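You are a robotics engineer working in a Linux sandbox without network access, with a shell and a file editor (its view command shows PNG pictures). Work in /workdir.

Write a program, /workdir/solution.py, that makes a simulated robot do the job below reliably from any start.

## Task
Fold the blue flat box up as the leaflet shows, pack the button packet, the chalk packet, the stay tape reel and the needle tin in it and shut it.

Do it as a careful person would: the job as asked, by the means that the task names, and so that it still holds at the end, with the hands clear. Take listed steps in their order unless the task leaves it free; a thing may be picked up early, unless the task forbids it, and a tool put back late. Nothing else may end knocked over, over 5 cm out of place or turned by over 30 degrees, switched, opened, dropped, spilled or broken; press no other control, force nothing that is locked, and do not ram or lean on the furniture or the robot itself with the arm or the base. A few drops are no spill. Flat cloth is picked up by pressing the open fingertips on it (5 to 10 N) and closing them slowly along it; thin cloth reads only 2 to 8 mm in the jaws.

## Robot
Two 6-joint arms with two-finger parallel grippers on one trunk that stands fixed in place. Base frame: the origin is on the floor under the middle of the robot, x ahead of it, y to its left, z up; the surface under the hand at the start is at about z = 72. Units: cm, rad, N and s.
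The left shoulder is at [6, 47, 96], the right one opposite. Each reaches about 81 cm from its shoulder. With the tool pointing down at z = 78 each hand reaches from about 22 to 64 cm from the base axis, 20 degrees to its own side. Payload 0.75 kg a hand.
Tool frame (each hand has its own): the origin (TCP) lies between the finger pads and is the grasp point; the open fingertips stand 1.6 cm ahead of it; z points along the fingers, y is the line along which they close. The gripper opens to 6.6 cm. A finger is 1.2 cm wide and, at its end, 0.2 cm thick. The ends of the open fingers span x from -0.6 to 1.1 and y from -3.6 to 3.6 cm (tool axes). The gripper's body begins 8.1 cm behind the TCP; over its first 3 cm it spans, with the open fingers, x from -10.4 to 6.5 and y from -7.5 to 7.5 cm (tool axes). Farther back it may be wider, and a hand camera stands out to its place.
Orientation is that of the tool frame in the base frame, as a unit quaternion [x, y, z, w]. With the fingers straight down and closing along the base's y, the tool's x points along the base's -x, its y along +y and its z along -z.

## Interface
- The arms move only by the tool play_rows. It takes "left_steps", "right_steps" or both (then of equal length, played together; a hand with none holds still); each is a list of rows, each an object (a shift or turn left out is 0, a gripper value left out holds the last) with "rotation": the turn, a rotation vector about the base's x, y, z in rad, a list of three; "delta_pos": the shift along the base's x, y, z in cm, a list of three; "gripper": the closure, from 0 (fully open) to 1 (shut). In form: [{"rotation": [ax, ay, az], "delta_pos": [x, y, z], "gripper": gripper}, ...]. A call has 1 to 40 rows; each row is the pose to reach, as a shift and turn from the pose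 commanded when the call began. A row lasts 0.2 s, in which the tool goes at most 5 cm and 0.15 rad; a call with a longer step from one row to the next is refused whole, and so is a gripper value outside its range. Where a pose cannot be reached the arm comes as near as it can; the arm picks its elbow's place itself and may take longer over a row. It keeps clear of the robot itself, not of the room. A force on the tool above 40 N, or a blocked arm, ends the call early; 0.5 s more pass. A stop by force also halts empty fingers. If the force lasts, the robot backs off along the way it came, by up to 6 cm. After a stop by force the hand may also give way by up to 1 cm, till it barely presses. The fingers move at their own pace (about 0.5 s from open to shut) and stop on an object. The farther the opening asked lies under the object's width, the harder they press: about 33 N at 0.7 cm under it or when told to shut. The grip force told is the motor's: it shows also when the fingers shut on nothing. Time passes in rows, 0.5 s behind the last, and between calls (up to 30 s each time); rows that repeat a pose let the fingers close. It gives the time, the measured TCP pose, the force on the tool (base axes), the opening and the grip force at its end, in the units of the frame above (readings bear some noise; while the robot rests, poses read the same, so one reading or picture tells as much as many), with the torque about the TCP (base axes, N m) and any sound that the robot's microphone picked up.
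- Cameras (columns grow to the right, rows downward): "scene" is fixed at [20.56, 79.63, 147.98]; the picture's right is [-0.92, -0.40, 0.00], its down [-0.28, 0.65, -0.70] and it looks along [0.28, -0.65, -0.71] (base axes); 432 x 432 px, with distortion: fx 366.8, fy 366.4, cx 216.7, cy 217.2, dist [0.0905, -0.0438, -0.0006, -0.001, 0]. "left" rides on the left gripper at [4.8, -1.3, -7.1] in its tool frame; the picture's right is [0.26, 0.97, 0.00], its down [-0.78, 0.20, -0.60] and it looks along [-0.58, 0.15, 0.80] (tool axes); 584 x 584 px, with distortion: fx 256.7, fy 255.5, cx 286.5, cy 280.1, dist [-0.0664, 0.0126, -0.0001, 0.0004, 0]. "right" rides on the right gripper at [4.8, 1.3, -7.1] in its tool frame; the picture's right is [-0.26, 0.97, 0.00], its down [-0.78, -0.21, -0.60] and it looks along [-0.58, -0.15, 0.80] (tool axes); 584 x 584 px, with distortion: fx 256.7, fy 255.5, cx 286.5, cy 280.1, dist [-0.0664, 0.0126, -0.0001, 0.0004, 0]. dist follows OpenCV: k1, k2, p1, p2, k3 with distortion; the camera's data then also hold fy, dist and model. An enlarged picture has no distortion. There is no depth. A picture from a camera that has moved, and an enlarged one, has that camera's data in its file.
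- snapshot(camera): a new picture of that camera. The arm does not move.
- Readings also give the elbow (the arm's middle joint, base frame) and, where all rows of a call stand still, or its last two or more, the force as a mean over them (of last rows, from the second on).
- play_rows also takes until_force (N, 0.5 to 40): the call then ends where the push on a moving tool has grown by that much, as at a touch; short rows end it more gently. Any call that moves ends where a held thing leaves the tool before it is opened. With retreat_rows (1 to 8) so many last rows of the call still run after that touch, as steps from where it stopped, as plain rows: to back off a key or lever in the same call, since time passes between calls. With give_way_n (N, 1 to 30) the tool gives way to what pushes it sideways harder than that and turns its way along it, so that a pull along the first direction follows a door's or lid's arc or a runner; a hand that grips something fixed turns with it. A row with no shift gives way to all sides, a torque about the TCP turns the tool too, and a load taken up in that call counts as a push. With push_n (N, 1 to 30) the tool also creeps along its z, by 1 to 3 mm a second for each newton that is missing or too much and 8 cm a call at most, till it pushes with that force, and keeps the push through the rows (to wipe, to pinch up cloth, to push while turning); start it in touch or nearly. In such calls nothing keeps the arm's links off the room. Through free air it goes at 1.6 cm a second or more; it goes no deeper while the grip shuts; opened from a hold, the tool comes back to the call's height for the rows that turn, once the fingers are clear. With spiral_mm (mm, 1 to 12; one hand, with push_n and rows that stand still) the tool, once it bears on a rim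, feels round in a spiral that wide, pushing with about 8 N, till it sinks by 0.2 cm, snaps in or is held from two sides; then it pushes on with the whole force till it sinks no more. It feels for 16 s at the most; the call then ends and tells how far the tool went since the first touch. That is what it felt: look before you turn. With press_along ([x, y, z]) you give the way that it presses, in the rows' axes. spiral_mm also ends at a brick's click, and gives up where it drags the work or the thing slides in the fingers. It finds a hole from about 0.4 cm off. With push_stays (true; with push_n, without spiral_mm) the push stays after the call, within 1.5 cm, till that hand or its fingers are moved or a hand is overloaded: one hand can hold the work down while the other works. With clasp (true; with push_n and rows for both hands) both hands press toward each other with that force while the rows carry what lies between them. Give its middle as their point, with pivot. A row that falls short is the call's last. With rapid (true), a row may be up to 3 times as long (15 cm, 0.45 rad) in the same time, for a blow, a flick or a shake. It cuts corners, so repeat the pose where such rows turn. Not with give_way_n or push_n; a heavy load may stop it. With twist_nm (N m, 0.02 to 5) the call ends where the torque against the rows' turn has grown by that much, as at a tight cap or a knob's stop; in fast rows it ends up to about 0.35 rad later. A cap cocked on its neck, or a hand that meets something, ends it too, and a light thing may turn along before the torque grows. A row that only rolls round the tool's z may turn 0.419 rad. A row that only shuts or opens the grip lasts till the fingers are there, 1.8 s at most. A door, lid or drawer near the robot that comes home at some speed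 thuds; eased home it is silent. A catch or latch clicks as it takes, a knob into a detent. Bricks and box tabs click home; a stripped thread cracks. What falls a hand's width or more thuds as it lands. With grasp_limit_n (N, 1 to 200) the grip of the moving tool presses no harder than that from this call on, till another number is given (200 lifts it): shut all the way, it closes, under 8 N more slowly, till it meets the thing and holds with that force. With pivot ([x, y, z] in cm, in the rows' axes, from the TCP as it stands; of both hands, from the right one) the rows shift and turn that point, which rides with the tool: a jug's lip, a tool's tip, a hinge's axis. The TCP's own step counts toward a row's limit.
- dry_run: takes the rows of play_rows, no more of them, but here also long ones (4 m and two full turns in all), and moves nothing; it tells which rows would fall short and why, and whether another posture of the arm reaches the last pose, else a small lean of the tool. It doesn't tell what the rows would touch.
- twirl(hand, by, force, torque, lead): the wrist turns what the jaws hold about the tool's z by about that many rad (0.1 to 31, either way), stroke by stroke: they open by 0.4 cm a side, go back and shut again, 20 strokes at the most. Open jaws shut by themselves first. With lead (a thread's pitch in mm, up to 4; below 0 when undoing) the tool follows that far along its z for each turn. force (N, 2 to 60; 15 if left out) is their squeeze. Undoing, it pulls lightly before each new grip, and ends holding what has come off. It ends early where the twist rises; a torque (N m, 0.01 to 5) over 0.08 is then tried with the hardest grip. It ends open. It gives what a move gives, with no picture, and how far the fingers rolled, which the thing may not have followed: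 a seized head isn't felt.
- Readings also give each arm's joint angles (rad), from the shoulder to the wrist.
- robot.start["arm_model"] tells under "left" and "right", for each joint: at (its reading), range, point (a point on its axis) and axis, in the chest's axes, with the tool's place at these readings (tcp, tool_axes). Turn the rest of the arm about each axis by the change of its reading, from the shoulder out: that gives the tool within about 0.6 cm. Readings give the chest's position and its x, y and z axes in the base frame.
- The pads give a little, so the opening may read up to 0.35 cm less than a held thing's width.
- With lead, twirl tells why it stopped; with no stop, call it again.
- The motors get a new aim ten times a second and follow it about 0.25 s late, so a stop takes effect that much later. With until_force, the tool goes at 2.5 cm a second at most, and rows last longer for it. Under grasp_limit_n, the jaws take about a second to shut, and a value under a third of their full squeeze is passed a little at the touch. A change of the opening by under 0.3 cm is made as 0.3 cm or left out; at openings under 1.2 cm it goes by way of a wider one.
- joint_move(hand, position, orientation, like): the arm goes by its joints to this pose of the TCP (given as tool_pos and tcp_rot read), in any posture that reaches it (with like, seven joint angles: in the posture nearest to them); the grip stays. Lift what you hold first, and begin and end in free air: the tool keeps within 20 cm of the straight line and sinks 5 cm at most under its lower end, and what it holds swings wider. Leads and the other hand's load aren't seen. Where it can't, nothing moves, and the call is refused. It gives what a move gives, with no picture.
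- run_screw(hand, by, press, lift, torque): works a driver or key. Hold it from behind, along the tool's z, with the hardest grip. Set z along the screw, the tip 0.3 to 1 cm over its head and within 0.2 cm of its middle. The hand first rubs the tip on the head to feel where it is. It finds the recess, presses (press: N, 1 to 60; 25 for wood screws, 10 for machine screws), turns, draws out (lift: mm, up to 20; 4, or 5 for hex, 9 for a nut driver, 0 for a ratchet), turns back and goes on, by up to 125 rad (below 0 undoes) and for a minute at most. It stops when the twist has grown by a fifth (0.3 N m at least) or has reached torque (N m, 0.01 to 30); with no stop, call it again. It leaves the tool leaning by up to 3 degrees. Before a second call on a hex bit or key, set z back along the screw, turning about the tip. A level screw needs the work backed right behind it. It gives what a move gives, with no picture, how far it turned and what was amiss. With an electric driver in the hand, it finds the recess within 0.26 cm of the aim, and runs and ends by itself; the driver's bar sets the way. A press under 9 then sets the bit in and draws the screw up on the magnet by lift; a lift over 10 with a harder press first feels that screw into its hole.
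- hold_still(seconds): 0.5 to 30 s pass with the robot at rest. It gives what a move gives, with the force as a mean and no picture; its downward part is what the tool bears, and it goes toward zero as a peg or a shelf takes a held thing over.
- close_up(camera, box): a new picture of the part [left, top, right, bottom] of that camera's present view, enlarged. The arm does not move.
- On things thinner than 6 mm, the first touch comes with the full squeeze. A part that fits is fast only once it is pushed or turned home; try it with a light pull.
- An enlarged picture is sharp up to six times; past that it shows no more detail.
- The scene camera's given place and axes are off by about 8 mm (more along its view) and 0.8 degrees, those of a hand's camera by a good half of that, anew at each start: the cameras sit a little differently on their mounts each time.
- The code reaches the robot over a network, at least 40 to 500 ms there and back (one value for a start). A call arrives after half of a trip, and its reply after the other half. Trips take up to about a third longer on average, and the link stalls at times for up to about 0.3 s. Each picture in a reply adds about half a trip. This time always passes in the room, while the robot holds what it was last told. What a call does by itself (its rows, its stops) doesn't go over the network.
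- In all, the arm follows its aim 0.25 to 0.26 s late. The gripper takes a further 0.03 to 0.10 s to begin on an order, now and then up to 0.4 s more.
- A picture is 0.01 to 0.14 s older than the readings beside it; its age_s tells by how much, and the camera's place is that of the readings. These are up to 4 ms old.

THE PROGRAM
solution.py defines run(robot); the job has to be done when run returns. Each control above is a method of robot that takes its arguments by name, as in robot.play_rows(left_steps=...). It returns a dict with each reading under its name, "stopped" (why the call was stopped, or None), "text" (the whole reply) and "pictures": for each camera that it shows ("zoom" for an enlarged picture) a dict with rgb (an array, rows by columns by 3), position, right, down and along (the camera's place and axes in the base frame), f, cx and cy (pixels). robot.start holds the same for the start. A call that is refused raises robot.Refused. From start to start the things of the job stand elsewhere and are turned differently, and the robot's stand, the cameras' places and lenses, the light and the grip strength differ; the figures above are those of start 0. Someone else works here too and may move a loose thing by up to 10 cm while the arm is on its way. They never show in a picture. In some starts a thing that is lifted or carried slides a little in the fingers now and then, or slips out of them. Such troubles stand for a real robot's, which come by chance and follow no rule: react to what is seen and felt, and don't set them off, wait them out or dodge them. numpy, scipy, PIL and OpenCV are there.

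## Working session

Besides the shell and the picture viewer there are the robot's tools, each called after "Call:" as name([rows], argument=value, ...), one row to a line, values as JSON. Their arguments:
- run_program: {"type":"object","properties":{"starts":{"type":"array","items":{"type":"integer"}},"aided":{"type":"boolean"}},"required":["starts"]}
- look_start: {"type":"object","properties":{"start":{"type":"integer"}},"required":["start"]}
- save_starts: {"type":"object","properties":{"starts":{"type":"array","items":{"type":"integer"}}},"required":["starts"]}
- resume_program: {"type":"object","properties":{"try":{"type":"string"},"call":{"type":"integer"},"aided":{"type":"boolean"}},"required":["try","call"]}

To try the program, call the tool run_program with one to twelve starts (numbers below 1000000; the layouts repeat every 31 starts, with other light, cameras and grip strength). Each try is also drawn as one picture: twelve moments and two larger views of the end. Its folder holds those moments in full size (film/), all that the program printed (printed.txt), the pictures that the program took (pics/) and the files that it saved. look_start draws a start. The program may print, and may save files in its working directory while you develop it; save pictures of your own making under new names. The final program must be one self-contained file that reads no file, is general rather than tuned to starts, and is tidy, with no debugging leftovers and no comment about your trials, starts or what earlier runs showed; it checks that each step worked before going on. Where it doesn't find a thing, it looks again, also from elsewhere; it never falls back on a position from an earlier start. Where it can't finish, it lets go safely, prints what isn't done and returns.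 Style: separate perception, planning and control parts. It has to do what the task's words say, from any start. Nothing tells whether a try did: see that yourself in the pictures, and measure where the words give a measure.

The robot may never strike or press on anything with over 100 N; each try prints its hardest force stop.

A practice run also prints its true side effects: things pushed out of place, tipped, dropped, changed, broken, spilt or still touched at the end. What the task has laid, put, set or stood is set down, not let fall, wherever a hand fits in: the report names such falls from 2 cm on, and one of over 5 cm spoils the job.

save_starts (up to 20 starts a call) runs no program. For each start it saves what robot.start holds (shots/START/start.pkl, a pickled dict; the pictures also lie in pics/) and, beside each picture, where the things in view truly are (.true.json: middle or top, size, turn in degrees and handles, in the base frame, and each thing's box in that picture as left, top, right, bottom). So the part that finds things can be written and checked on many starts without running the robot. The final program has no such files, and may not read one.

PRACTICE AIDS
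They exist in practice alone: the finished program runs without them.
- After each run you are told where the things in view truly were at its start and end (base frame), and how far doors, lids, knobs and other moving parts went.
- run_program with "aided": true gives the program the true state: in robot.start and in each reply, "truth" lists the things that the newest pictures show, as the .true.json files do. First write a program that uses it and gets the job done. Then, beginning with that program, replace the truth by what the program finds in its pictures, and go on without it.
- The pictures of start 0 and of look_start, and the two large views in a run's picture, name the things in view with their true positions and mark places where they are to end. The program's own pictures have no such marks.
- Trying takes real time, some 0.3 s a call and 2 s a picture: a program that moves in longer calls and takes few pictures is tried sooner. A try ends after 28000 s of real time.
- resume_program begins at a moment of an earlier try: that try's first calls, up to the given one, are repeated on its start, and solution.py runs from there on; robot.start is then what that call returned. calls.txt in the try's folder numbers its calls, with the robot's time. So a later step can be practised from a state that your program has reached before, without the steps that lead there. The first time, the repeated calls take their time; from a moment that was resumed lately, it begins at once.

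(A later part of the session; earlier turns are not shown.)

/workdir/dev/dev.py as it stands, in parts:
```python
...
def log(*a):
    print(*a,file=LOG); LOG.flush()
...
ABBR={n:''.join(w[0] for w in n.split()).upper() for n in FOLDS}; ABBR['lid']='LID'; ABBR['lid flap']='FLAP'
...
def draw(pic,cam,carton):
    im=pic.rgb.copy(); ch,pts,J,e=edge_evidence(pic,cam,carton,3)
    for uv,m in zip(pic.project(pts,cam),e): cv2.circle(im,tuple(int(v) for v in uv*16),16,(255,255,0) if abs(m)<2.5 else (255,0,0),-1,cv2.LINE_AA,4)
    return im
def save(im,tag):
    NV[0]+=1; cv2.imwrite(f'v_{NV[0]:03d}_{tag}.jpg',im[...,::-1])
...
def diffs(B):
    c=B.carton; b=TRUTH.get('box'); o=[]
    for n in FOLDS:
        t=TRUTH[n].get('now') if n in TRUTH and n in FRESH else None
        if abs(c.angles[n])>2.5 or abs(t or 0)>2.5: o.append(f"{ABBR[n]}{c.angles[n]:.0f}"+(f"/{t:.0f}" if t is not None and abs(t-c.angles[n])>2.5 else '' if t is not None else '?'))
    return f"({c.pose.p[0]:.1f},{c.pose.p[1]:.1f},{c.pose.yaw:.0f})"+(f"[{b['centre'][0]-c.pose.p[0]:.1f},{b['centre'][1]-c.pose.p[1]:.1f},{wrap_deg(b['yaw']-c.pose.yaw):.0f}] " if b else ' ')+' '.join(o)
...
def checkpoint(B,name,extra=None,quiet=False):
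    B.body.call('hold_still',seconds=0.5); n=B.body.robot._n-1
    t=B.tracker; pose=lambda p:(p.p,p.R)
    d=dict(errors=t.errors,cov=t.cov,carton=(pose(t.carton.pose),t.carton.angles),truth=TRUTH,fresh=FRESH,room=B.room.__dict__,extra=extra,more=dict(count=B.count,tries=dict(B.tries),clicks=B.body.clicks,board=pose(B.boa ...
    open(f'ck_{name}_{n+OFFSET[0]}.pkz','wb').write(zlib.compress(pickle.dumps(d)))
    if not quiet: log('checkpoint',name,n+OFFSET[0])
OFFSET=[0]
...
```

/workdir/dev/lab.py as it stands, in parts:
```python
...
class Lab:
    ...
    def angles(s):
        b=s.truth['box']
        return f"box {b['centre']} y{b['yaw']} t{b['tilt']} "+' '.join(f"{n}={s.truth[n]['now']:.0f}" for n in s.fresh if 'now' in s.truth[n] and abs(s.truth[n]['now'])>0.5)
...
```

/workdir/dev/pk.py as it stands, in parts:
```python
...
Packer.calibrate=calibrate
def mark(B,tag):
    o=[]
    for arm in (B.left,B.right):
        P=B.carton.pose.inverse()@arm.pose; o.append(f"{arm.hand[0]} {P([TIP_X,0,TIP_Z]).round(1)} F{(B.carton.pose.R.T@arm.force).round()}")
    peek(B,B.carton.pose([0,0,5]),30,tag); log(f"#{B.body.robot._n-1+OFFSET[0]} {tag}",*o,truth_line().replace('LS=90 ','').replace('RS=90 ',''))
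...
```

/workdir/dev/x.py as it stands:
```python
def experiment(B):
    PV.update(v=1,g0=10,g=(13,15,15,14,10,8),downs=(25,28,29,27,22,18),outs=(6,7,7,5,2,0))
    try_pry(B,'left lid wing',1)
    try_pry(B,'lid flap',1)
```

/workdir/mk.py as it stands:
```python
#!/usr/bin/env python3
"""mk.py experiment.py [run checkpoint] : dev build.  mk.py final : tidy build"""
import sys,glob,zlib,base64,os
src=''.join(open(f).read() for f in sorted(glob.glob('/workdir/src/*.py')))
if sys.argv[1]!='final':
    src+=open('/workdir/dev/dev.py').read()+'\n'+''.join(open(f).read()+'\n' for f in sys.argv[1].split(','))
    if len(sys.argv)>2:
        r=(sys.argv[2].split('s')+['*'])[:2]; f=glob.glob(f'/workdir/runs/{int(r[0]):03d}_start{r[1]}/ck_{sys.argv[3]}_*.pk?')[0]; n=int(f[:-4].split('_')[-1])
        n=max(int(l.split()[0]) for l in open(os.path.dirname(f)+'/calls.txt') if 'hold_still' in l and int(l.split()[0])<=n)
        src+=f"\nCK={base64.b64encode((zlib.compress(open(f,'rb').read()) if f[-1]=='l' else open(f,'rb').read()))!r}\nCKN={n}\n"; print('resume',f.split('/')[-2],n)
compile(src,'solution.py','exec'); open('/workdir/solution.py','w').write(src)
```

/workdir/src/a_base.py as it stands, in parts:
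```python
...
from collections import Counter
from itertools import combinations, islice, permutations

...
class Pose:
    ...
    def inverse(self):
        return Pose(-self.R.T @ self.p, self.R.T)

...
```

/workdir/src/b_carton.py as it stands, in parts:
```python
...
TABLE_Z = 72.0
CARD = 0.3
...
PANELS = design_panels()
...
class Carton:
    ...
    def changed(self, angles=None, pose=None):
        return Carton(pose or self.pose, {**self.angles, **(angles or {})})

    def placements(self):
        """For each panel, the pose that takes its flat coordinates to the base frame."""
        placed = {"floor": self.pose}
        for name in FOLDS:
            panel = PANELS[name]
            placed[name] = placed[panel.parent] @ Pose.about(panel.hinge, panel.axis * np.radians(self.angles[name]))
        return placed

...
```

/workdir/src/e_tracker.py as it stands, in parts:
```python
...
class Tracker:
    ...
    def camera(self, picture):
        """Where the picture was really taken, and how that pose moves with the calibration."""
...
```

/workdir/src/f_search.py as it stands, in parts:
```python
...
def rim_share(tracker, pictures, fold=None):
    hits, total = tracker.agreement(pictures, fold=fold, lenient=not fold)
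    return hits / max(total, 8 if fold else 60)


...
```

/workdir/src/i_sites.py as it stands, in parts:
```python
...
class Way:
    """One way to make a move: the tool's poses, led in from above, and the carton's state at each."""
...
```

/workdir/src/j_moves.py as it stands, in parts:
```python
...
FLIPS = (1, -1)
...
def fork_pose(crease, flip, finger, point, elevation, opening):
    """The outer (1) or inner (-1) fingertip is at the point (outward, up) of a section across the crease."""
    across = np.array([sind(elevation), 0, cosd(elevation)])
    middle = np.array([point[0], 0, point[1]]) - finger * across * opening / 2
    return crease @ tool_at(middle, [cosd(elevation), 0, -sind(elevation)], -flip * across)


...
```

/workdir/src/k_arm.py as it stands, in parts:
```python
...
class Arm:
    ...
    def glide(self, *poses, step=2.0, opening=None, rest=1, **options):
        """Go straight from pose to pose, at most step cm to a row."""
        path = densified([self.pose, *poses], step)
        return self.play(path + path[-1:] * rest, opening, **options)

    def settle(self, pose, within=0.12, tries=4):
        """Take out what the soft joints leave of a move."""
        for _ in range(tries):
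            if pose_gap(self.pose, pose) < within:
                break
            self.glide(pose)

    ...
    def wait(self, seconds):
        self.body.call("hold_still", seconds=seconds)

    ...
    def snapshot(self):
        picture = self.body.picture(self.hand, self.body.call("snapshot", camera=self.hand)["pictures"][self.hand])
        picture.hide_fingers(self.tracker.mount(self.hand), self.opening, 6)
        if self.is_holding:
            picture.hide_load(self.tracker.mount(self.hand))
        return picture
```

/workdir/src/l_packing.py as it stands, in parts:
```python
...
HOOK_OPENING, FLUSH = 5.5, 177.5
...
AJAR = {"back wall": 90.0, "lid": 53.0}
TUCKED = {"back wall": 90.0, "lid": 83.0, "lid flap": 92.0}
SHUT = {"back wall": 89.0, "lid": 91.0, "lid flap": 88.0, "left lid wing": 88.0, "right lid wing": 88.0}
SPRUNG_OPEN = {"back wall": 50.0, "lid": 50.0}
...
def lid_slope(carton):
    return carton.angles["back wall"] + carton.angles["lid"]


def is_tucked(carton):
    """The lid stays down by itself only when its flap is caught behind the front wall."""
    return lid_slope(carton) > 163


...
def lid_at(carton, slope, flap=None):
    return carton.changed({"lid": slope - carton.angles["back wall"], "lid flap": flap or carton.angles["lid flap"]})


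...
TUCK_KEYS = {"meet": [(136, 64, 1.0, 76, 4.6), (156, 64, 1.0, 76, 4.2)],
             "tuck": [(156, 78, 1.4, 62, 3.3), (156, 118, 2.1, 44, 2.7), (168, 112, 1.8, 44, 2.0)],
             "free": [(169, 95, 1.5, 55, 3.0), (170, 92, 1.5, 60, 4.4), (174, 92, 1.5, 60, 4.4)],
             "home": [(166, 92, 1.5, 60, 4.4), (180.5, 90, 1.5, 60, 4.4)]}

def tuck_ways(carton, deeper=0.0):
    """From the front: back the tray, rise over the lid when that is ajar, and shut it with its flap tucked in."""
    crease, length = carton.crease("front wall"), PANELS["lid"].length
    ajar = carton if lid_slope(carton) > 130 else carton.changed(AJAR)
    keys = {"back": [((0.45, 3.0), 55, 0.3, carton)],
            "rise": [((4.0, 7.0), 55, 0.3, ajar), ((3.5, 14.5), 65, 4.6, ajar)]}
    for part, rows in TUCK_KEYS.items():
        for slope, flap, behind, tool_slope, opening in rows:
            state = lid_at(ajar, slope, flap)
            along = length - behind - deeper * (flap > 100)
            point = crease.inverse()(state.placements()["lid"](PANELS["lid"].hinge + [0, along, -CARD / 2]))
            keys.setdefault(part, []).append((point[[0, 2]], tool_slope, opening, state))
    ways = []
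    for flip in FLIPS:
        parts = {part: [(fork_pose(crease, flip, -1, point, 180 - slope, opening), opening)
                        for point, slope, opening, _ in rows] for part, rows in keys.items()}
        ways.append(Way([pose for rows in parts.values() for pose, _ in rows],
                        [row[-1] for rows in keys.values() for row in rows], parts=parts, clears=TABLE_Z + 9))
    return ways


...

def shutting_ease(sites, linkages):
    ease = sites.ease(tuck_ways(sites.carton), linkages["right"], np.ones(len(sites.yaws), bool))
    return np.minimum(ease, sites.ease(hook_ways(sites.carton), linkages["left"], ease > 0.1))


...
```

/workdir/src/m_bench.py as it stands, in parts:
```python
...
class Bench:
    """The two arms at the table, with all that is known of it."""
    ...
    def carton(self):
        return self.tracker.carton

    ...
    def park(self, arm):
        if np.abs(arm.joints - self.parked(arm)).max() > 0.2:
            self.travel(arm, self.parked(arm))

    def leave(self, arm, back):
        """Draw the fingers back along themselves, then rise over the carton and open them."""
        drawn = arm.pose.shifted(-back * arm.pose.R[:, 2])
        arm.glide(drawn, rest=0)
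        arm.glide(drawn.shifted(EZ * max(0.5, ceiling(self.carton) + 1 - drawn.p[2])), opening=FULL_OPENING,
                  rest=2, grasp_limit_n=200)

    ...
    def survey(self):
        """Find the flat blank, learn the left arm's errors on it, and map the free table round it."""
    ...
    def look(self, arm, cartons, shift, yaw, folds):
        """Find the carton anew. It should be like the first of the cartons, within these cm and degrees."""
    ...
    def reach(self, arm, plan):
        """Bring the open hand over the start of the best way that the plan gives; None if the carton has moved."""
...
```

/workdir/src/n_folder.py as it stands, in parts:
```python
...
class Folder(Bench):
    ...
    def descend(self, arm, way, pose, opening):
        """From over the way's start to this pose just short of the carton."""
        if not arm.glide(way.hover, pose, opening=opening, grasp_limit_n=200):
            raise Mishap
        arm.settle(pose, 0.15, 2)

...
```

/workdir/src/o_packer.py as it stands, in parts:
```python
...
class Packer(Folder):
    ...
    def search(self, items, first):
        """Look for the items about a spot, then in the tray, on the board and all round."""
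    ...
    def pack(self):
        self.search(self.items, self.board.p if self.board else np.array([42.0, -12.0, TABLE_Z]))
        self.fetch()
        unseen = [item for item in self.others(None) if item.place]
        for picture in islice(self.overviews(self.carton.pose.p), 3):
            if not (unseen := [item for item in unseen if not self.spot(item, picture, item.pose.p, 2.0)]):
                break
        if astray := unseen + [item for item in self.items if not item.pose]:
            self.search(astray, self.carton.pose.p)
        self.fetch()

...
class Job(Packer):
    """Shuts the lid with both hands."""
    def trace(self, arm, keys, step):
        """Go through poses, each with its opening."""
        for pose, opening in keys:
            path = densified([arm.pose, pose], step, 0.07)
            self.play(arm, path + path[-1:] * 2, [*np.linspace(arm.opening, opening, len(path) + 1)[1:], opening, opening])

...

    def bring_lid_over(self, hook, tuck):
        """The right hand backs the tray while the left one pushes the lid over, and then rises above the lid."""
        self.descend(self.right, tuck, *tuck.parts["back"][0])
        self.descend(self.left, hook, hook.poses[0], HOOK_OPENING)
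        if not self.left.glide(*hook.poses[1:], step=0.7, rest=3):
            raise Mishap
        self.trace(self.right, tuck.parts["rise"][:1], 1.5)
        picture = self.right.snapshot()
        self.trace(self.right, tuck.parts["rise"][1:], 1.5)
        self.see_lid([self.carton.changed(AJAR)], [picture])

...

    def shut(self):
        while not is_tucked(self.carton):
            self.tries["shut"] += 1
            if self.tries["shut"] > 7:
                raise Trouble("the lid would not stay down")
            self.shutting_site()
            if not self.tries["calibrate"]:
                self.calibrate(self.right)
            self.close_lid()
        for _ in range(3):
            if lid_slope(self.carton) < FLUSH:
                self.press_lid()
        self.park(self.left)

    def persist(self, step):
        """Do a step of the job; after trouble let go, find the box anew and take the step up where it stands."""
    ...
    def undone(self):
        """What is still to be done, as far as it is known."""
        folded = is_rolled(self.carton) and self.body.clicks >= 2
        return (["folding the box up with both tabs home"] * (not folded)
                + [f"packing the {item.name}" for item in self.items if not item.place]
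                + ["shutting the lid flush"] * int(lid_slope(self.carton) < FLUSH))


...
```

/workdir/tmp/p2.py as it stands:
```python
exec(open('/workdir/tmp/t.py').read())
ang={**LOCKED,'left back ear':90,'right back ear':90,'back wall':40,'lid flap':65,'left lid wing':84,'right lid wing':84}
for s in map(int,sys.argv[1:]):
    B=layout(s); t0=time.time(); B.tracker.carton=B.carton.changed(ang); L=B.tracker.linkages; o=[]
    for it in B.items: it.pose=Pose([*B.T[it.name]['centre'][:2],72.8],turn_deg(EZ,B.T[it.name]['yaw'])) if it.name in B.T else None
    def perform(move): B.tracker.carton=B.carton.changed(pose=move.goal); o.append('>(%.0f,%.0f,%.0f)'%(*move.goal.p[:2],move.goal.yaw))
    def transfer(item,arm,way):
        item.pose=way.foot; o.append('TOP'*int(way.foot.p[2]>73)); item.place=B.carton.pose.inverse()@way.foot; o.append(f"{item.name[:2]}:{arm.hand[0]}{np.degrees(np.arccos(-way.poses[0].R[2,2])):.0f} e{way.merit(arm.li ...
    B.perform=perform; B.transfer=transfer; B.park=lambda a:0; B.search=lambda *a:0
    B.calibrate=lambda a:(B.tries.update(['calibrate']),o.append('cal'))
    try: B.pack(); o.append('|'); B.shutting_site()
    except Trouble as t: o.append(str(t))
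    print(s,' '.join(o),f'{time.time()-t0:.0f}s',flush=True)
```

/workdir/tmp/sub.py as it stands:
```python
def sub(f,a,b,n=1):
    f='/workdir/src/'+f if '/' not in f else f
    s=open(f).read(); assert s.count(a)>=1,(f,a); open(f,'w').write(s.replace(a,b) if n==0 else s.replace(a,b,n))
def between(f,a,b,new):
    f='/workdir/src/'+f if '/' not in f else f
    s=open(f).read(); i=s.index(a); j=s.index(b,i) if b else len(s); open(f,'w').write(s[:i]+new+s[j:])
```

```bash
cd /workdir && python3 - <<'E'
exec(open('/workdir/tmp/sub.py').read())
F='src/l_packing.py'
between(F,'def tuck_ways(','def shutting_ease(','''def tuck_parts(carton, flip, deeper=0.0):
    """For each part of the tuck, the poses of the hand in front, each with its opening and the carton's state."""
    crease, length = carton.crease("front wall"), PANELS["lid"].length
    ajar = carton if lid_slope(carton) > 130 else carton.changed(AJAR)
    keys = {"back": [((0.45, 3.0), 55, 0.3, carton)],
            "rise": [((4.0, 7.0), 55, 0.3, ajar), ((3.5, 14.5), 65, 4.6, ajar)]}
    for part, rows in TUCK_KEYS.items():
        for slope, flap, behind, tool_slope, opening in rows:
            state = lid_at(ajar, slope, flap)
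            along = length - behind - deeper * (flap > 100)
            point = crease.inverse()(state.placements()["lid"](PANELS["lid"].hinge + [0, along, -CARD / 2]))
            keys.setdefault(part, []).append((point[[0, 2]], tool_slope, opening, state))
    return {part: [(fork_pose(crease, flip, -1, point, 180 - slope, opening), opening, state)
                   for point, slope, opening, state in rows] for part, rows in keys.items()}


def tuck_ways(carton):
    """From the front: back the tray, rise over the lid when that is ajar, and shut it with its flap tucked in."""
    courses = {flip: list(zip(*sum(tuck_parts(carton, flip).values(), []))) for flip in FLIPS}
    return [Way(list(poses), list(states), clears=TABLE_Z + 9, flip=flip) for flip, (poses, _, states) in courses.items()]


def home_ways(carton):
    """Press down a lid whose flap is tucked in."""
    return [Way([key[0] for key in tuck_parts(carton, flip)["home"]], [carton] * 2, 2.0, flip=flip) for flip in FLIPS]


''')
F='src/o_packer.py'
sub(F,'''        """Go through poses, each with its opening."""
        for pose, opening in keys:''','''        """Go through poses, each with its opening."""
        for pose, opening, _ in keys:''')
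between(F,'    def bring_lid_over(','    def shut(self):','''    def bring_lid_over(self, hook, flip):
        """The right hand backs the tray while the left one pushes the lid over, and then rises above the lid."""
        parts = tuck_parts(self.carton, flip)
        self.descend(self.right, tuck_ways(self.carton)[FLIPS.index(flip)], *parts["back"][0][:2])
        self.descend(self.left, hook, hook.poses[0], HOOK_OPENING)
        if not self.left.glide(*hook.poses[1:], step=0.7, rest=3):
            raise Mishap
        self.trace(self.right, parts["rise"][:1], 1.5)
        picture = self.right.snapshot()
        self.trace(self.right, parts["rise"][1:], 1.5)
        self.see_lid([self.carton.changed(AJAR)], [picture])

    def tuck_flap(self, flip):
        """Tuck the flap in and let go of the lid to see whether it stays; if not, bend the flap farther."""
        for deeper in (0.0, 0.35, 0.7):
            ajar, parts = self.carton, tuck_parts(self.carton, flip, deeper)
            self.trace(self.right, parts["meet"], 0.8)
            self.trace(self.right, parts["tuck"] + parts["free"], 0.4)
            self.trace(self.right, parts["meet"][:1] + parts["rise"][1:], 1.5)
            self.see_lid([ajar.changed(TUCKED), ajar], [])
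            if is_tucked(self.carton):
                return
        raise Mishap

    def press_home(self, flip):
        """Hold the lid down flush for a while, so that its creases settle."""
        over, home = tuck_parts(self.carton, flip)["home"]
        self.trace(self.right, [over], 1.5)
        self.trace(self.right, [home], 0.4)
        self.right.wait(30)

    def close_lid(self):
        self.park(self.left)
        if not (tuck := self.reach(self.right, tuck_ways)) or not (hook := self.reach(self.left, hook_ways)):
            return
        before = self.carton.angles
        with suppress(Mishap):
            self.bring_lid_over(hook, tuck.flip)
            self.tuck_flap(tuck.flip)
            self.press_home(tuck.flip)
        self.leave(self.right, 3.0)
        self.park(self.right)
        self.leave(self.left, 4.0)
        self.look(self.left, [self.carton.changed({**before, **angles}) for angles in (SPRUNG_OPEN, SHUT, {})], 1.0, 5,
                  {"back wall": 7, "lid": 10, "lid flap": 8})

    def press_lid(self):
        self.park(self.left)
        if way := self.reach(self.right, home_ways):
            with suppress(Mishap):
                self.press_home(way.flip)
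            self.leave(self.right, 3.0)
            self.park(self.right)
            self.look(self.left, [self.carton], 1.0, 5, {"back wall": 3, "lid": 6})

''')
sub(F,'''self.tries["shut"] > 7:''','''self.tries["shut"] > 5:''')
sub(F,'''        self.search(self.items, self.board.p if self.board else np.array([42.0, -12.0, TABLE_Z]))
''','''        self.search([item for item in self.items if not item.place],
                    self.board.p if self.board else np.array([42.0, -12.0, TABLE_Z]))
''')
sub('src/a_base.py','from itertools','from contextlib import suppress\nfrom itertools')

s=open('dev/pk.py').read(); s=s[:s.index('def mark(B,tag):')]+'''def nr(B): return f"#{B.body.robot._n-1+OFFSET[0]}"
def lid_truth(): return ' '.join(f"{ABBR[n]}={TRUTH[n]['now']:.0f}{'' if n in FRESH else '?'}" for n in ('back wall','lid','lid flap','left lid wing','right lid wing') if n in TRUTH and 'now' in TRUTH[n])
def lid_est(B): return ' '.join(f"{ABBR[n]}{B.carton.angles[n]:.0f}" for n in ('back wall','lid','lid flap'))
_see=Job.see_lid; _close=Job.close_lid; _press_lid=Job.press_lid; _let=Bench.let_go; _trace=Job.trace; _fc=follow_carton; TR=[]
def follow_carton(prior,pictures):
    r=_fc(prior,pictures); TR.append((r,pictures)); del TR[:-3]; return r
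def see_lid(B,cartons,pictures):
    _see(B,cartons,pictures); log('  ',nr(B),'see',[f"{lid_slope(t.carton):.0f}:{rim_share(t,p):.2f}+{rim_share(t,p,'lid'):.2f}" for t,p in TR[-len(cartons):]],lid_est(B),'|',lid_truth())
    for p in TR[-1][1][-2:]: save(draw(p,B.tracker.camera(p)[0],B.carton),'see')
def trace(B,arm,keys,step):
    for k in keys:
        _trace(B,arm,[k],step); NOTE.append(f"{TRUTH['lid']['now']+TRUTH['back wall']['now']:.0f}/{TRUTH['lid flap']['now']:.0f}{'' if 'lid flap' in FRESH else '?'}" if 'lid' in TRUTH else '')
def close_lid(B):
    checkpoint(B,f'c{B.count:02d}',quiet=True); B.count+=1; NOTE[:]=[]; log(f'c{B.count-1:02d}',nr(B),'close')
    try: _close(B)
    finally:
        log('   ',' '.join(NOTE)); log('   ',f'v{LAST[0]}:{LAST[1]:.2f}',lid_est(B),'|',lid_truth(),diffs(B)[:32])
        for p in TR[-1][1][-2:]: save(draw(p,B.tracker.camera(p)[0],B.carton),'shut')
def press_lid(B):
    _press_lid(B); log(nr(B),'press lid',lid_est(B),'|',lid_truth())
def let_go(B):
    log(nr(B),'LET GO',sys.exc_info()[1]); _let(B)
Job.see_lid=see_lid; Job.close_lid=close_lid; Job.press_lid=press_lid; Bench.let_go=let_go; Job.trace=trace
def whole(B):
    if not globals().get('CK'): B.survey(); log(diffs(B))
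    if not any(i.pose for i in B.items): B.persist(B.fold); checkpoint(B,'folded')
    if not all(i.place for i in B.items): B.persist(B.pack); checkpoint(B,'packed')
    B.persist(B.shut); log('undone',B.undone())
'''
open('dev/pk.py','w').write(s)
open('dev/x.py','w').write('def experiment(B):\n    whole(B)\n')
E
./mk.py dev/pk.py,dev/x.py 60s33 packed; time python3 tmp/p2.py 0 1 2 3
```

```text
resume 060_start33 926
Traceback (most recent call last):
  File "<string>", line 1527, in call
AttributeError: 'types.SimpleNamespace' object has no attribute 'joint_move'

During handling of the above exception, another exception occurred:

Traceback (most recent call last):
  File "/workdir/tmp/p2.py", line 11, in <module>
    try: B.pack(); o.append('|'); B.shutting_site()
         ~~~~~~^^
  File "<string>", line 2351, in pack
  File "<string>", line 2308, in overviews
  File "<string>", line 1912, in travel
  File "<string>", line 1912, in <genexpr>
  File "<string>", line 1912, in <genexpr>
  File "<string>", line 1649, in swing
  File "<string>", line 1528, in call
AttributeError: 'types.SimpleNamespace' object has no attribute 'Refused'

real	0m27.495s
user	0m24.750s
sys	0m2.876s
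```

Call:
resume_program(try="060_start33", call=926, aided=true)

```text
start 33: the program ran to its end; ended at 2073 s after 61 calls; force stops 0; side effects: none; picture: runs/069_start33/film.png
truly, at the start (base frame, cm): blue flat box middle [41.8, 26.8, 72.1], turned -20.0 degrees; button packet middle [40.3, -6.9, 73.6], turned -167.0 degrees; blue flat box inside top [41.8, 26.9, 72.3], turned -20.0 degrees; chalk packet middle [33.9, -17.3, 73.6], turned -167.0 degrees; stay tape reel middle [31.9, -8.9, 73.6], turned -167.0 degrees; needle tin middle [42.3, -15.3, 73.6], turned -167.0 degrees; trimmings board middle [37.1, -12.1, 72.4], turned -167.0 degrees; blue flat box front wall middle [38.4, 17.6, 72.1], turned to -0.0 degrees (shut 90.0, open 0.0); blue flat box wall top middle [37.5, 15.0, 72.1], turned to -0.0 degrees (shut 90.0, open 0.0); blue flat box inner wall middle [36.6, 12.6, 72.1], turned to 0.0 degrees (shut 90.0, open 0.0); blue flat box left front ear middle [27.6, 21.3, 72.1], turned to -0.0 degrees (shut 90.0, open 0.0); blue flat box right front ear middle [49.2, 13.5, 72.1], turned to -0.0 degrees (shut 90.0, open 0.0); blue flat box left side middle [30.9, 30.7, 72.1], turned to 0.0 degrees (shut 90.0, open 0.0); blue flat box right side middle [52.6, 22.9, 72.1], turned to 0.0 degrees (shut 90.0, open 0.0); blue flat box back wall middle [45.1, 36.0, 72.1], turned to -0.0 degrees (shut 90.0, open 0.0); blue flat box left back ear middle [34.2, 39.8, 72.1], turned to 0.0 degrees (shut 90.0, open 0.0)
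truly, at the end (base frame, cm): blue flat box middle [31.5, 8.5, 72.1], turned -9.0 degrees; blue flat box inside top [31.5, 8.6, 72.3], turned -9.0 degrees; work basket middle [59.5, -43.0, 76.5], turned 0.0 degrees; beige shorts middle [61.6, -42.4, 75.7], its own corners (two of the hem, then the upper outer ends) [[62.6, -37.8, 72.5], [49.6, -38.7, 72.5], [49.8, -49.2, 73.0], [64.6, -51.7, 72.6]], the middle of its top edge [54.0, -44.4, 72.5], 18% lying open; trimmings board middle [37.1, -12.1, 72.4], turned -167.0 degrees
truly, parts that move: blue flat box front wall turns from 90 (shut) to 0 (open) degrees: -0 at the start, -0 to 92.6 on the way, 89.4 at the end; blue flat box wall top turns from 90 (shut) to 0 (open) degrees: -0 at the start, -0 to 97.3 on the way, 86.3 at the end; blue flat box inner wall turns from 90 (shut) to 0 (open) degrees: 0 at the start, 0 to 106.1 on the way, 92.8 at the end; blue flat box left front ear turns from 90 (shut) to 0 (open) degrees: -0 at the start, -7.2 to 147.5 on the way, 89.6 at the end; blue flat box right front ear turns from 90 (shut) to 0 (open) degrees: -0 at the start, -12.7 to 151 on the way, 89.6 at the end; blue flat box left side turns from 90 (shut) to 0 (open) degrees: 0 at the start, 0 to 139.6 on the way, 89.4 at the end; blue flat box right side turns from 90 (shut) to 0 (open) degrees: 0 at the start, 0 to 142.2 on the way, 89.4 at the end; blue flat box back wall turns from 90 (shut) to 0 (open) degrees: -0 at the start, -1.2 to 90.6 on the way, 87.5 at the end
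```

```bash
cd /workdir && ./sheet.py v_ -s 380 -c 3 | cut -c1-250
```

```text
c41 #927 close
   #941 see ['142:0.97+0.99'] BW91 LID50 FLAP63 | BW=90 LID=51 FLAP=64 LLW=87 RLW=86
   ! 946 play_rows stopped in row 9 (right hand): the held thing left the tool; the commanded pose is now the measured one []
   #954 see ['174:0.96+0.91', '160:0.74+0.54'] BW89 LID85 FLAP93 | BW=87 LID=87 FLAP=91 LLW=88 RLW=87
    e(0, 0.4) glance 0.22 e(1, 0.97) 142/64 142/64 142/64 157/65 160/74 156/108 167/101 171/93 170/92 173/91 174/91 174/91 174/91 179/87
    v2:0.95 BW83 LID93 FLAP90 | BW=88 LID=93 FLAP=87 LLW=88? RLW=88 (31.5,8.6,-9)[0.0,-0.1,0] FW90 W
#974 press lid BW84 LID93 FLAP99 | BW=88? LID=93 FLAP=87 LLW=88 RLW=88
#986 press lid BW84 LID96 FLAP99 | BW=88 LID=94 FLAP=86 LLW=88 RLW=88?
undone []
end #61 clock 2073.1 real 241

/workdir/runs/069_start33 6
```

View /workdir/tmp/s.png

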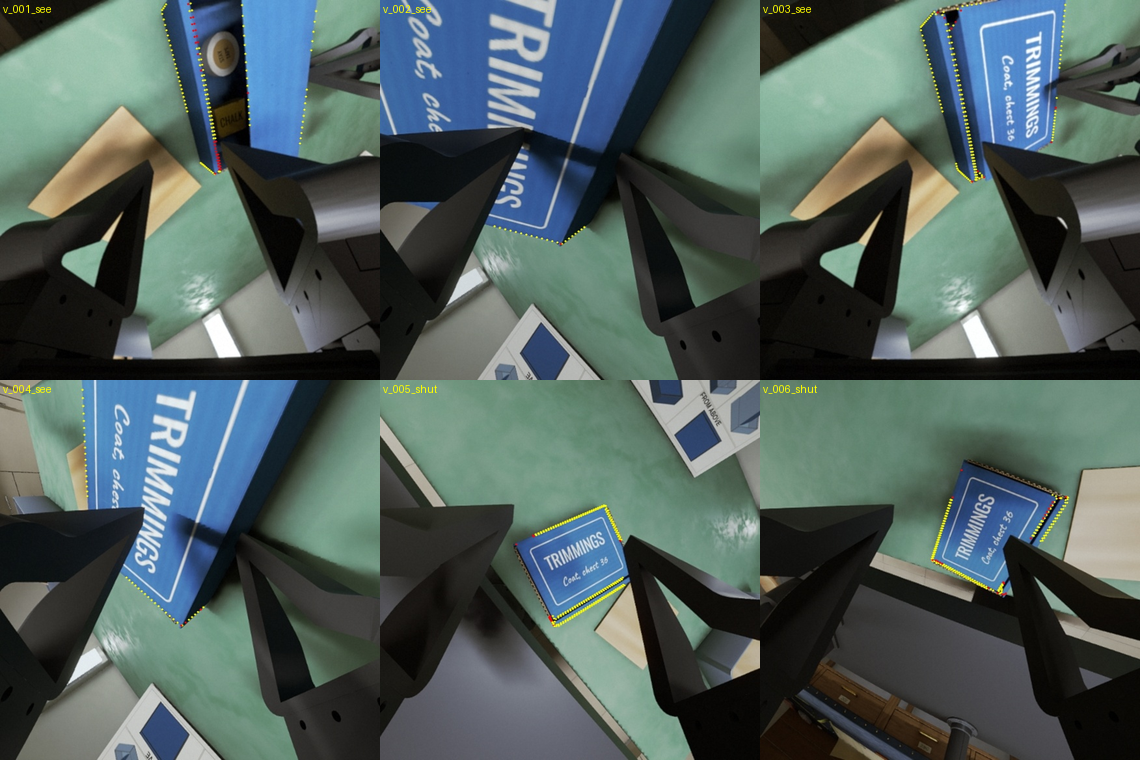

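```bash
cd /workdir && python3 - <<'E'
exec(open('/workdir/tmp/sub.py').read())
F='src/o_packer.py'
sub(F,'''        self.look(self.left, [self.carton.changed({**before, **angles}) for angles in (SPRUNG_OPEN, SHUT, {})], 1.0, 5,
                  {"back wall": 7, "lid": 10, "lid flap": 8})
''','''        spreads = {"back wall": 1.5, "lid": 5} if is_tucked(self.carton) else {"back wall": 7, "lid": 10, "lid flap": 8}
        self.look(self.left, [self.carton.changed({**before, **angles}) for angles in (SPRUNG_OPEN, SHUT, {})], 1.0, 5,
                  spreads)
''')
sub(F,'''1.0, 5, {"back wall": 3, "lid": 6})''','''1.0, 5, {"lid": 5})''')
sub('tmp/p2.py','B.search=lambda *a:0','B.search=lambda *a:0; B.overviews=lambda t:iter([]); B.spot=lambda *a:1')
E
./mk.py dev/pk.py,dev/x.py; ls shots | tr '\n' ' '; (nice -n 19 python3 tmp/p2.py 0 1 2 3 4 5 6 7 8 9 10 11 12 13 14 15 16 17 18 19 > tmp/p2.out 2>&1 &)
```

```text
0 1 10 11 12 13 14 15 16 17 18 19 2 3 4 5 6 7 8 9 
```

Call:
run_program(starts=[62,67], aided=true)

```text
start 62: the program ran to its end; ended at 1992 s after 1109 calls; force stops 2, the hardest at 48 N; side effects: none; picture: runs/070_start62/film.png
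truly, at the start (base frame, cm): blue flat box middle [44.5, 19.7, 72.1], turned 26.0 degrees; button packet middle [59.9, -22.7, 73.6], turned 144.0 degrees; blue flat box inside top [44.5, 19.9, 72.3], turned 26.0 degrees; chalk packet middle [47.9, -24.6, 73.6], turned 144.0 degrees; stay tape reel middle [53.0, -17.6, 73.6], turned 144.0 degrees; needle tin middle [54.8, -29.7, 73.6], turned 144.0 degrees; trimmings board middle [53.9, -23.6, 72.4], turned 144.0 degrees; blue flat box left side middle [34.2, 14.7, 72.1], turned to 0.0 degrees (shut 90.0, open 0.0); blue flat box left front ear middle [38.6, 5.7, 72.1], turned to -0.0 degrees (shut 90.0, open 0.0); blue flat box left back ear middle [29.9, 23.4, 72.1], turned to 0.0 degrees (shut 90.0, open 0.0); blue flat box front wall middle [48.9, 11.0, 72.1], turned to -0.0 degrees (shut 90.0, open 0.0); blue flat box wall top middle [50.1, 8.6, 72.1], turned to -0.0 degrees (shut 90.0, open 0.0); blue flat box inner wall middle [51.2, 6.2, 72.1], turned to -0.0 degrees (shut 90.0, open 0.0); blue flat box back wall middle [40.2, 28.5, 72.1], turned to -0.0 degrees (shut 90.0, open 0.0); blue flat box left lid wing middle [26.6, 32.4, 72.1], turned to 0.0 degrees (shut 90.0, open 0.0); blue flat box right side middle [54.9, 24.8, 72.1], turned to 0.0 degrees (shut 90.0, open 0.0)
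truly, at the end (base frame, cm): blue flat box middle [33.3, -20.9, 72.1], turned -14.0 degrees; button packet middle [38.1, -17.6, 73.1], turned 165.0 degrees; blue flat box inside top [33.3, -20.7, 72.3], turned -14.0 degrees; chalk packet middle [28.8, -22.0, 73.1], turned 76.0 degrees; stay tape reel middle [36.7, -23.5, 73.1], turned 130.0 degrees; needle tin middle [29.8, -15.8, 73.1], turned 131.0 degrees; blue flat box lid flap middle [36.7, -6.9, 89.6], turned to 70.9 degrees (shut 90.0, open 0.0); blue flat box lid middle [36.5, -8.0, 82.0], turned to 21.4 degrees (shut 90.0, open 0.0); blue flat box right lid wing middle [44.7, -11.6, 82.9], turned to 84.2 degrees (shut 90.0, open 0.0); blue flat box left lid wing middle [27.4, -7.4, 82.9], turned to 80.6 degrees (shut 90.0, open 0.0); blue flat box back wall middle [35.5, -12.1, 73.9], turned to 46.4 degrees (shut 90.0, open 0.0); blue flat box right back ear middle [41.3, -15.6, 74.5], turned to 90.6 degrees (shut 90.0, open 0.0); blue flat box left back ear middle [28.7, -12.5, 74.5], turned to 90.9 degrees (shut 90.0, open 0.0); blue flat box right side middle [42.2, -23.1, 74.5], turned to 89.7 degrees (shut 90.0, open 0.0); blue flat box left side middle [24.4, -18.7, 74.5], turned to 90.2 degrees (shut 90.0, open 0.0); blue flat box wall top middle [31.6, -27.8, 76.8], turned to 94.0 degrees (shut 90.0, open 0.0)
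truly, parts that move: blue flat box left side turns from 90 (shut) to 0 (open) degrees: 0 at the start, 0 to 139.6 on the way, 90.2 at the end; blue flat box left front ear turns from 90 (shut) to 0 (open) degrees: -0 at the start, -7.2 to 150.4 on the way, 89.6 at the end; blue flat box left back ear turns from 90 (shut) to 0 (open) degrees: 0 at the start, -7.5 to 155 on the way, 90.9 at the end; blue flat box front wall turns from 90 (shut) to 0 (open) degrees: -0 at the start, -0.1 to 90.7 on the way, 89.4 at the end; blue flat box wall top turns from 90 (shut) to 0 (open) degrees: -0 at the start, -0 to 95.8 on the way, 94 at the end; blue flat box inner wall turns from 90 (shut) to 0 (open) degrees: -0 at the start, -0 to 108.4 on the way, 85.1 at the end; blue flat box back wall turns from 90 (shut) to 0 (open) degrees: -0 at the start, -1.4 to 90.6 on the way, 46.4 at the end; blue flat box left lid wing turns from 90 (shut) to 0 (open) degrees: 0 at the start, 0 to 138 on the way, 80.6 at the end

start 67: the program ran to its end; ended at 1099 s after 586 calls; force stops 1, the hardest at 46 N; side effects: none; picture: runs/070_start67/film.png
truly, at the start (base frame, cm): blue flat box middle [42.1, 18.7, 72.1], turned -25.0 degrees; button packet middle [38.5, -17.8, 73.6], turned -119.0 degrees; blue flat box inside top [42.2, 18.8, 72.3], turned -25.0 degrees; chalk packet middle [41.8, -29.6, 73.6], turned -119.0 degrees; stay tape reel middle [34.3, -25.3, 73.6], turned -119.0 degrees; needle tin middle [46.0, -22.1, 73.6], turned -119.0 degrees; blue flat box wall top middle [36.9, 7.3, 72.1], turned to -0.0 degrees (shut 90.0, open 0.0); blue flat box inner wall middle [35.8, 4.9, 72.1], turned to 0.0 degrees (shut 90.0, open 0.0);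 blue flat box front wall middle [38.1, 9.8, 72.1], turned to -0.0 degrees (shut 90.0, open 0.0); blue flat box left front ear middle [27.5, 14.4, 72.1], turned to -0.0 degrees (shut 90.0, open 0.0); blue flat box right front ear middle [48.4, 4.8, 72.1], turned to -0.0 degrees (shut 90.0, open 0.0); blue flat box left side middle [31.6, 23.5, 72.1], turned to 0.0 degrees (shut 90.0, open 0.0); blue flat box right side middle [52.6, 13.9, 72.1], turned to 0.0 degrees (shut 90.0, open 0.0); trimmings board middle [40.1, -23.7, 72.4], turned -119.0 degrees; blue flat box back wall middle [46.2, 27.6, 72.1], turned to -0.0 degrees (shut 90.0, open 0.0); blue flat box left back ear middle [35.7, 32.3, 72.1], turned to 0.0 degrees (shut 90.0, open 0.0)
truly, at the end (base frame, cm): blue flat box middle [35.9, 52.5, 72.2], turned 5.0 degrees; button packet middle [38.5, -17.8, 73.6], turned -119.0 degrees; blue flat box inside top [35.9, 52.7, 72.3], turned 5.0 degrees; chalk packet middle [41.8, -29.6, 73.6], turned -119.0 degrees; stay tape reel middle [34.3, -25.3, 73.6], turned -119.0 degrees; needle tin middle [46.0, -22.1, 73.6], turned -119.0 degrees; blue flat box left back ear middle [28.6, 59.3, 74.8], turned to 84.9 degrees (shut 90.0, open 0.0); blue flat box right back ear middle [42.1, 60.2, 74.7], turned to 86.9 degrees (shut 90.0, open 0.0); blue flat box back wall middle [35.2, 62.3, 72.2], turned to -0.0 degrees (shut 90.0, open 0.0); blue flat box left side middle [26.6, 51.8, 74.5], turned to 83.6 degrees (shut 90.0, open 0.0); blue flat box right side middle [45.3, 53.2, 74.5], turned to 84.2 degrees (shut 90.0, open 0.0); blue flat box lid middle [34.4, 71.5, 72.1], turned to 0.0 degrees (shut 90.0, open 0.0); blue flat box inner wall middle [36.6,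 43.8, 78.4], turned to 13.4 degrees (shut 90.0, open 0.0); blue flat box left front ear middle [30.0, 45.0, 74.8], turned to 90.1 degrees (shut 90.0, open 0.0); blue flat box left lid wing middle [24.0, 70.9, 72.2], turned to 0.4 degrees (shut 90.0, open 0.0); blue flat box right front ear middle [43.0, 45.9, 74.8], turned to 88.7 degrees (shut 90.0, open 0.0)
truly, parts that move: blue flat box wall top turns from 90 (shut) to 0 (open) degrees: -0 at the start, -0 to 101 on the way, 59.2 at the end; blue flat box inner wall turns from 90 (shut) to 0 (open) degrees: 0 at the start, 0 to 30.2 on the way, 13.4 at the end; blue flat box front wall turns from 90 (shut) to 0 (open) degrees: -0 at the start, -0 to 90.8 on the way, 51.9 at the end; blue flat box left front ear turns from 90 (shut) to 0 (open) degrees: -0 at the start, -7 to 151.2 on the way, 90.1 at the end; blue flat box right front ear turns from 90 (shut) to 0 (open) degrees: -0 at the start, -9.1 to 148.9 on the way, 88.7 at the end; blue flat box left side turns from 90 (shut) to 0 (open) degrees: 0 at the start, 0 to 139.5 on the way, 83.6 at the end; blue flat box right side turns from 90 (shut) to 0 (open) degrees: 0 at the start, 0 to 140.5 on the way, 84.2 at the end; blue flat box back wall turns from 90 (shut) to 0 (open) degrees: -0 at the start, -1.5 to 1.2 on the way, -0 at the end
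```

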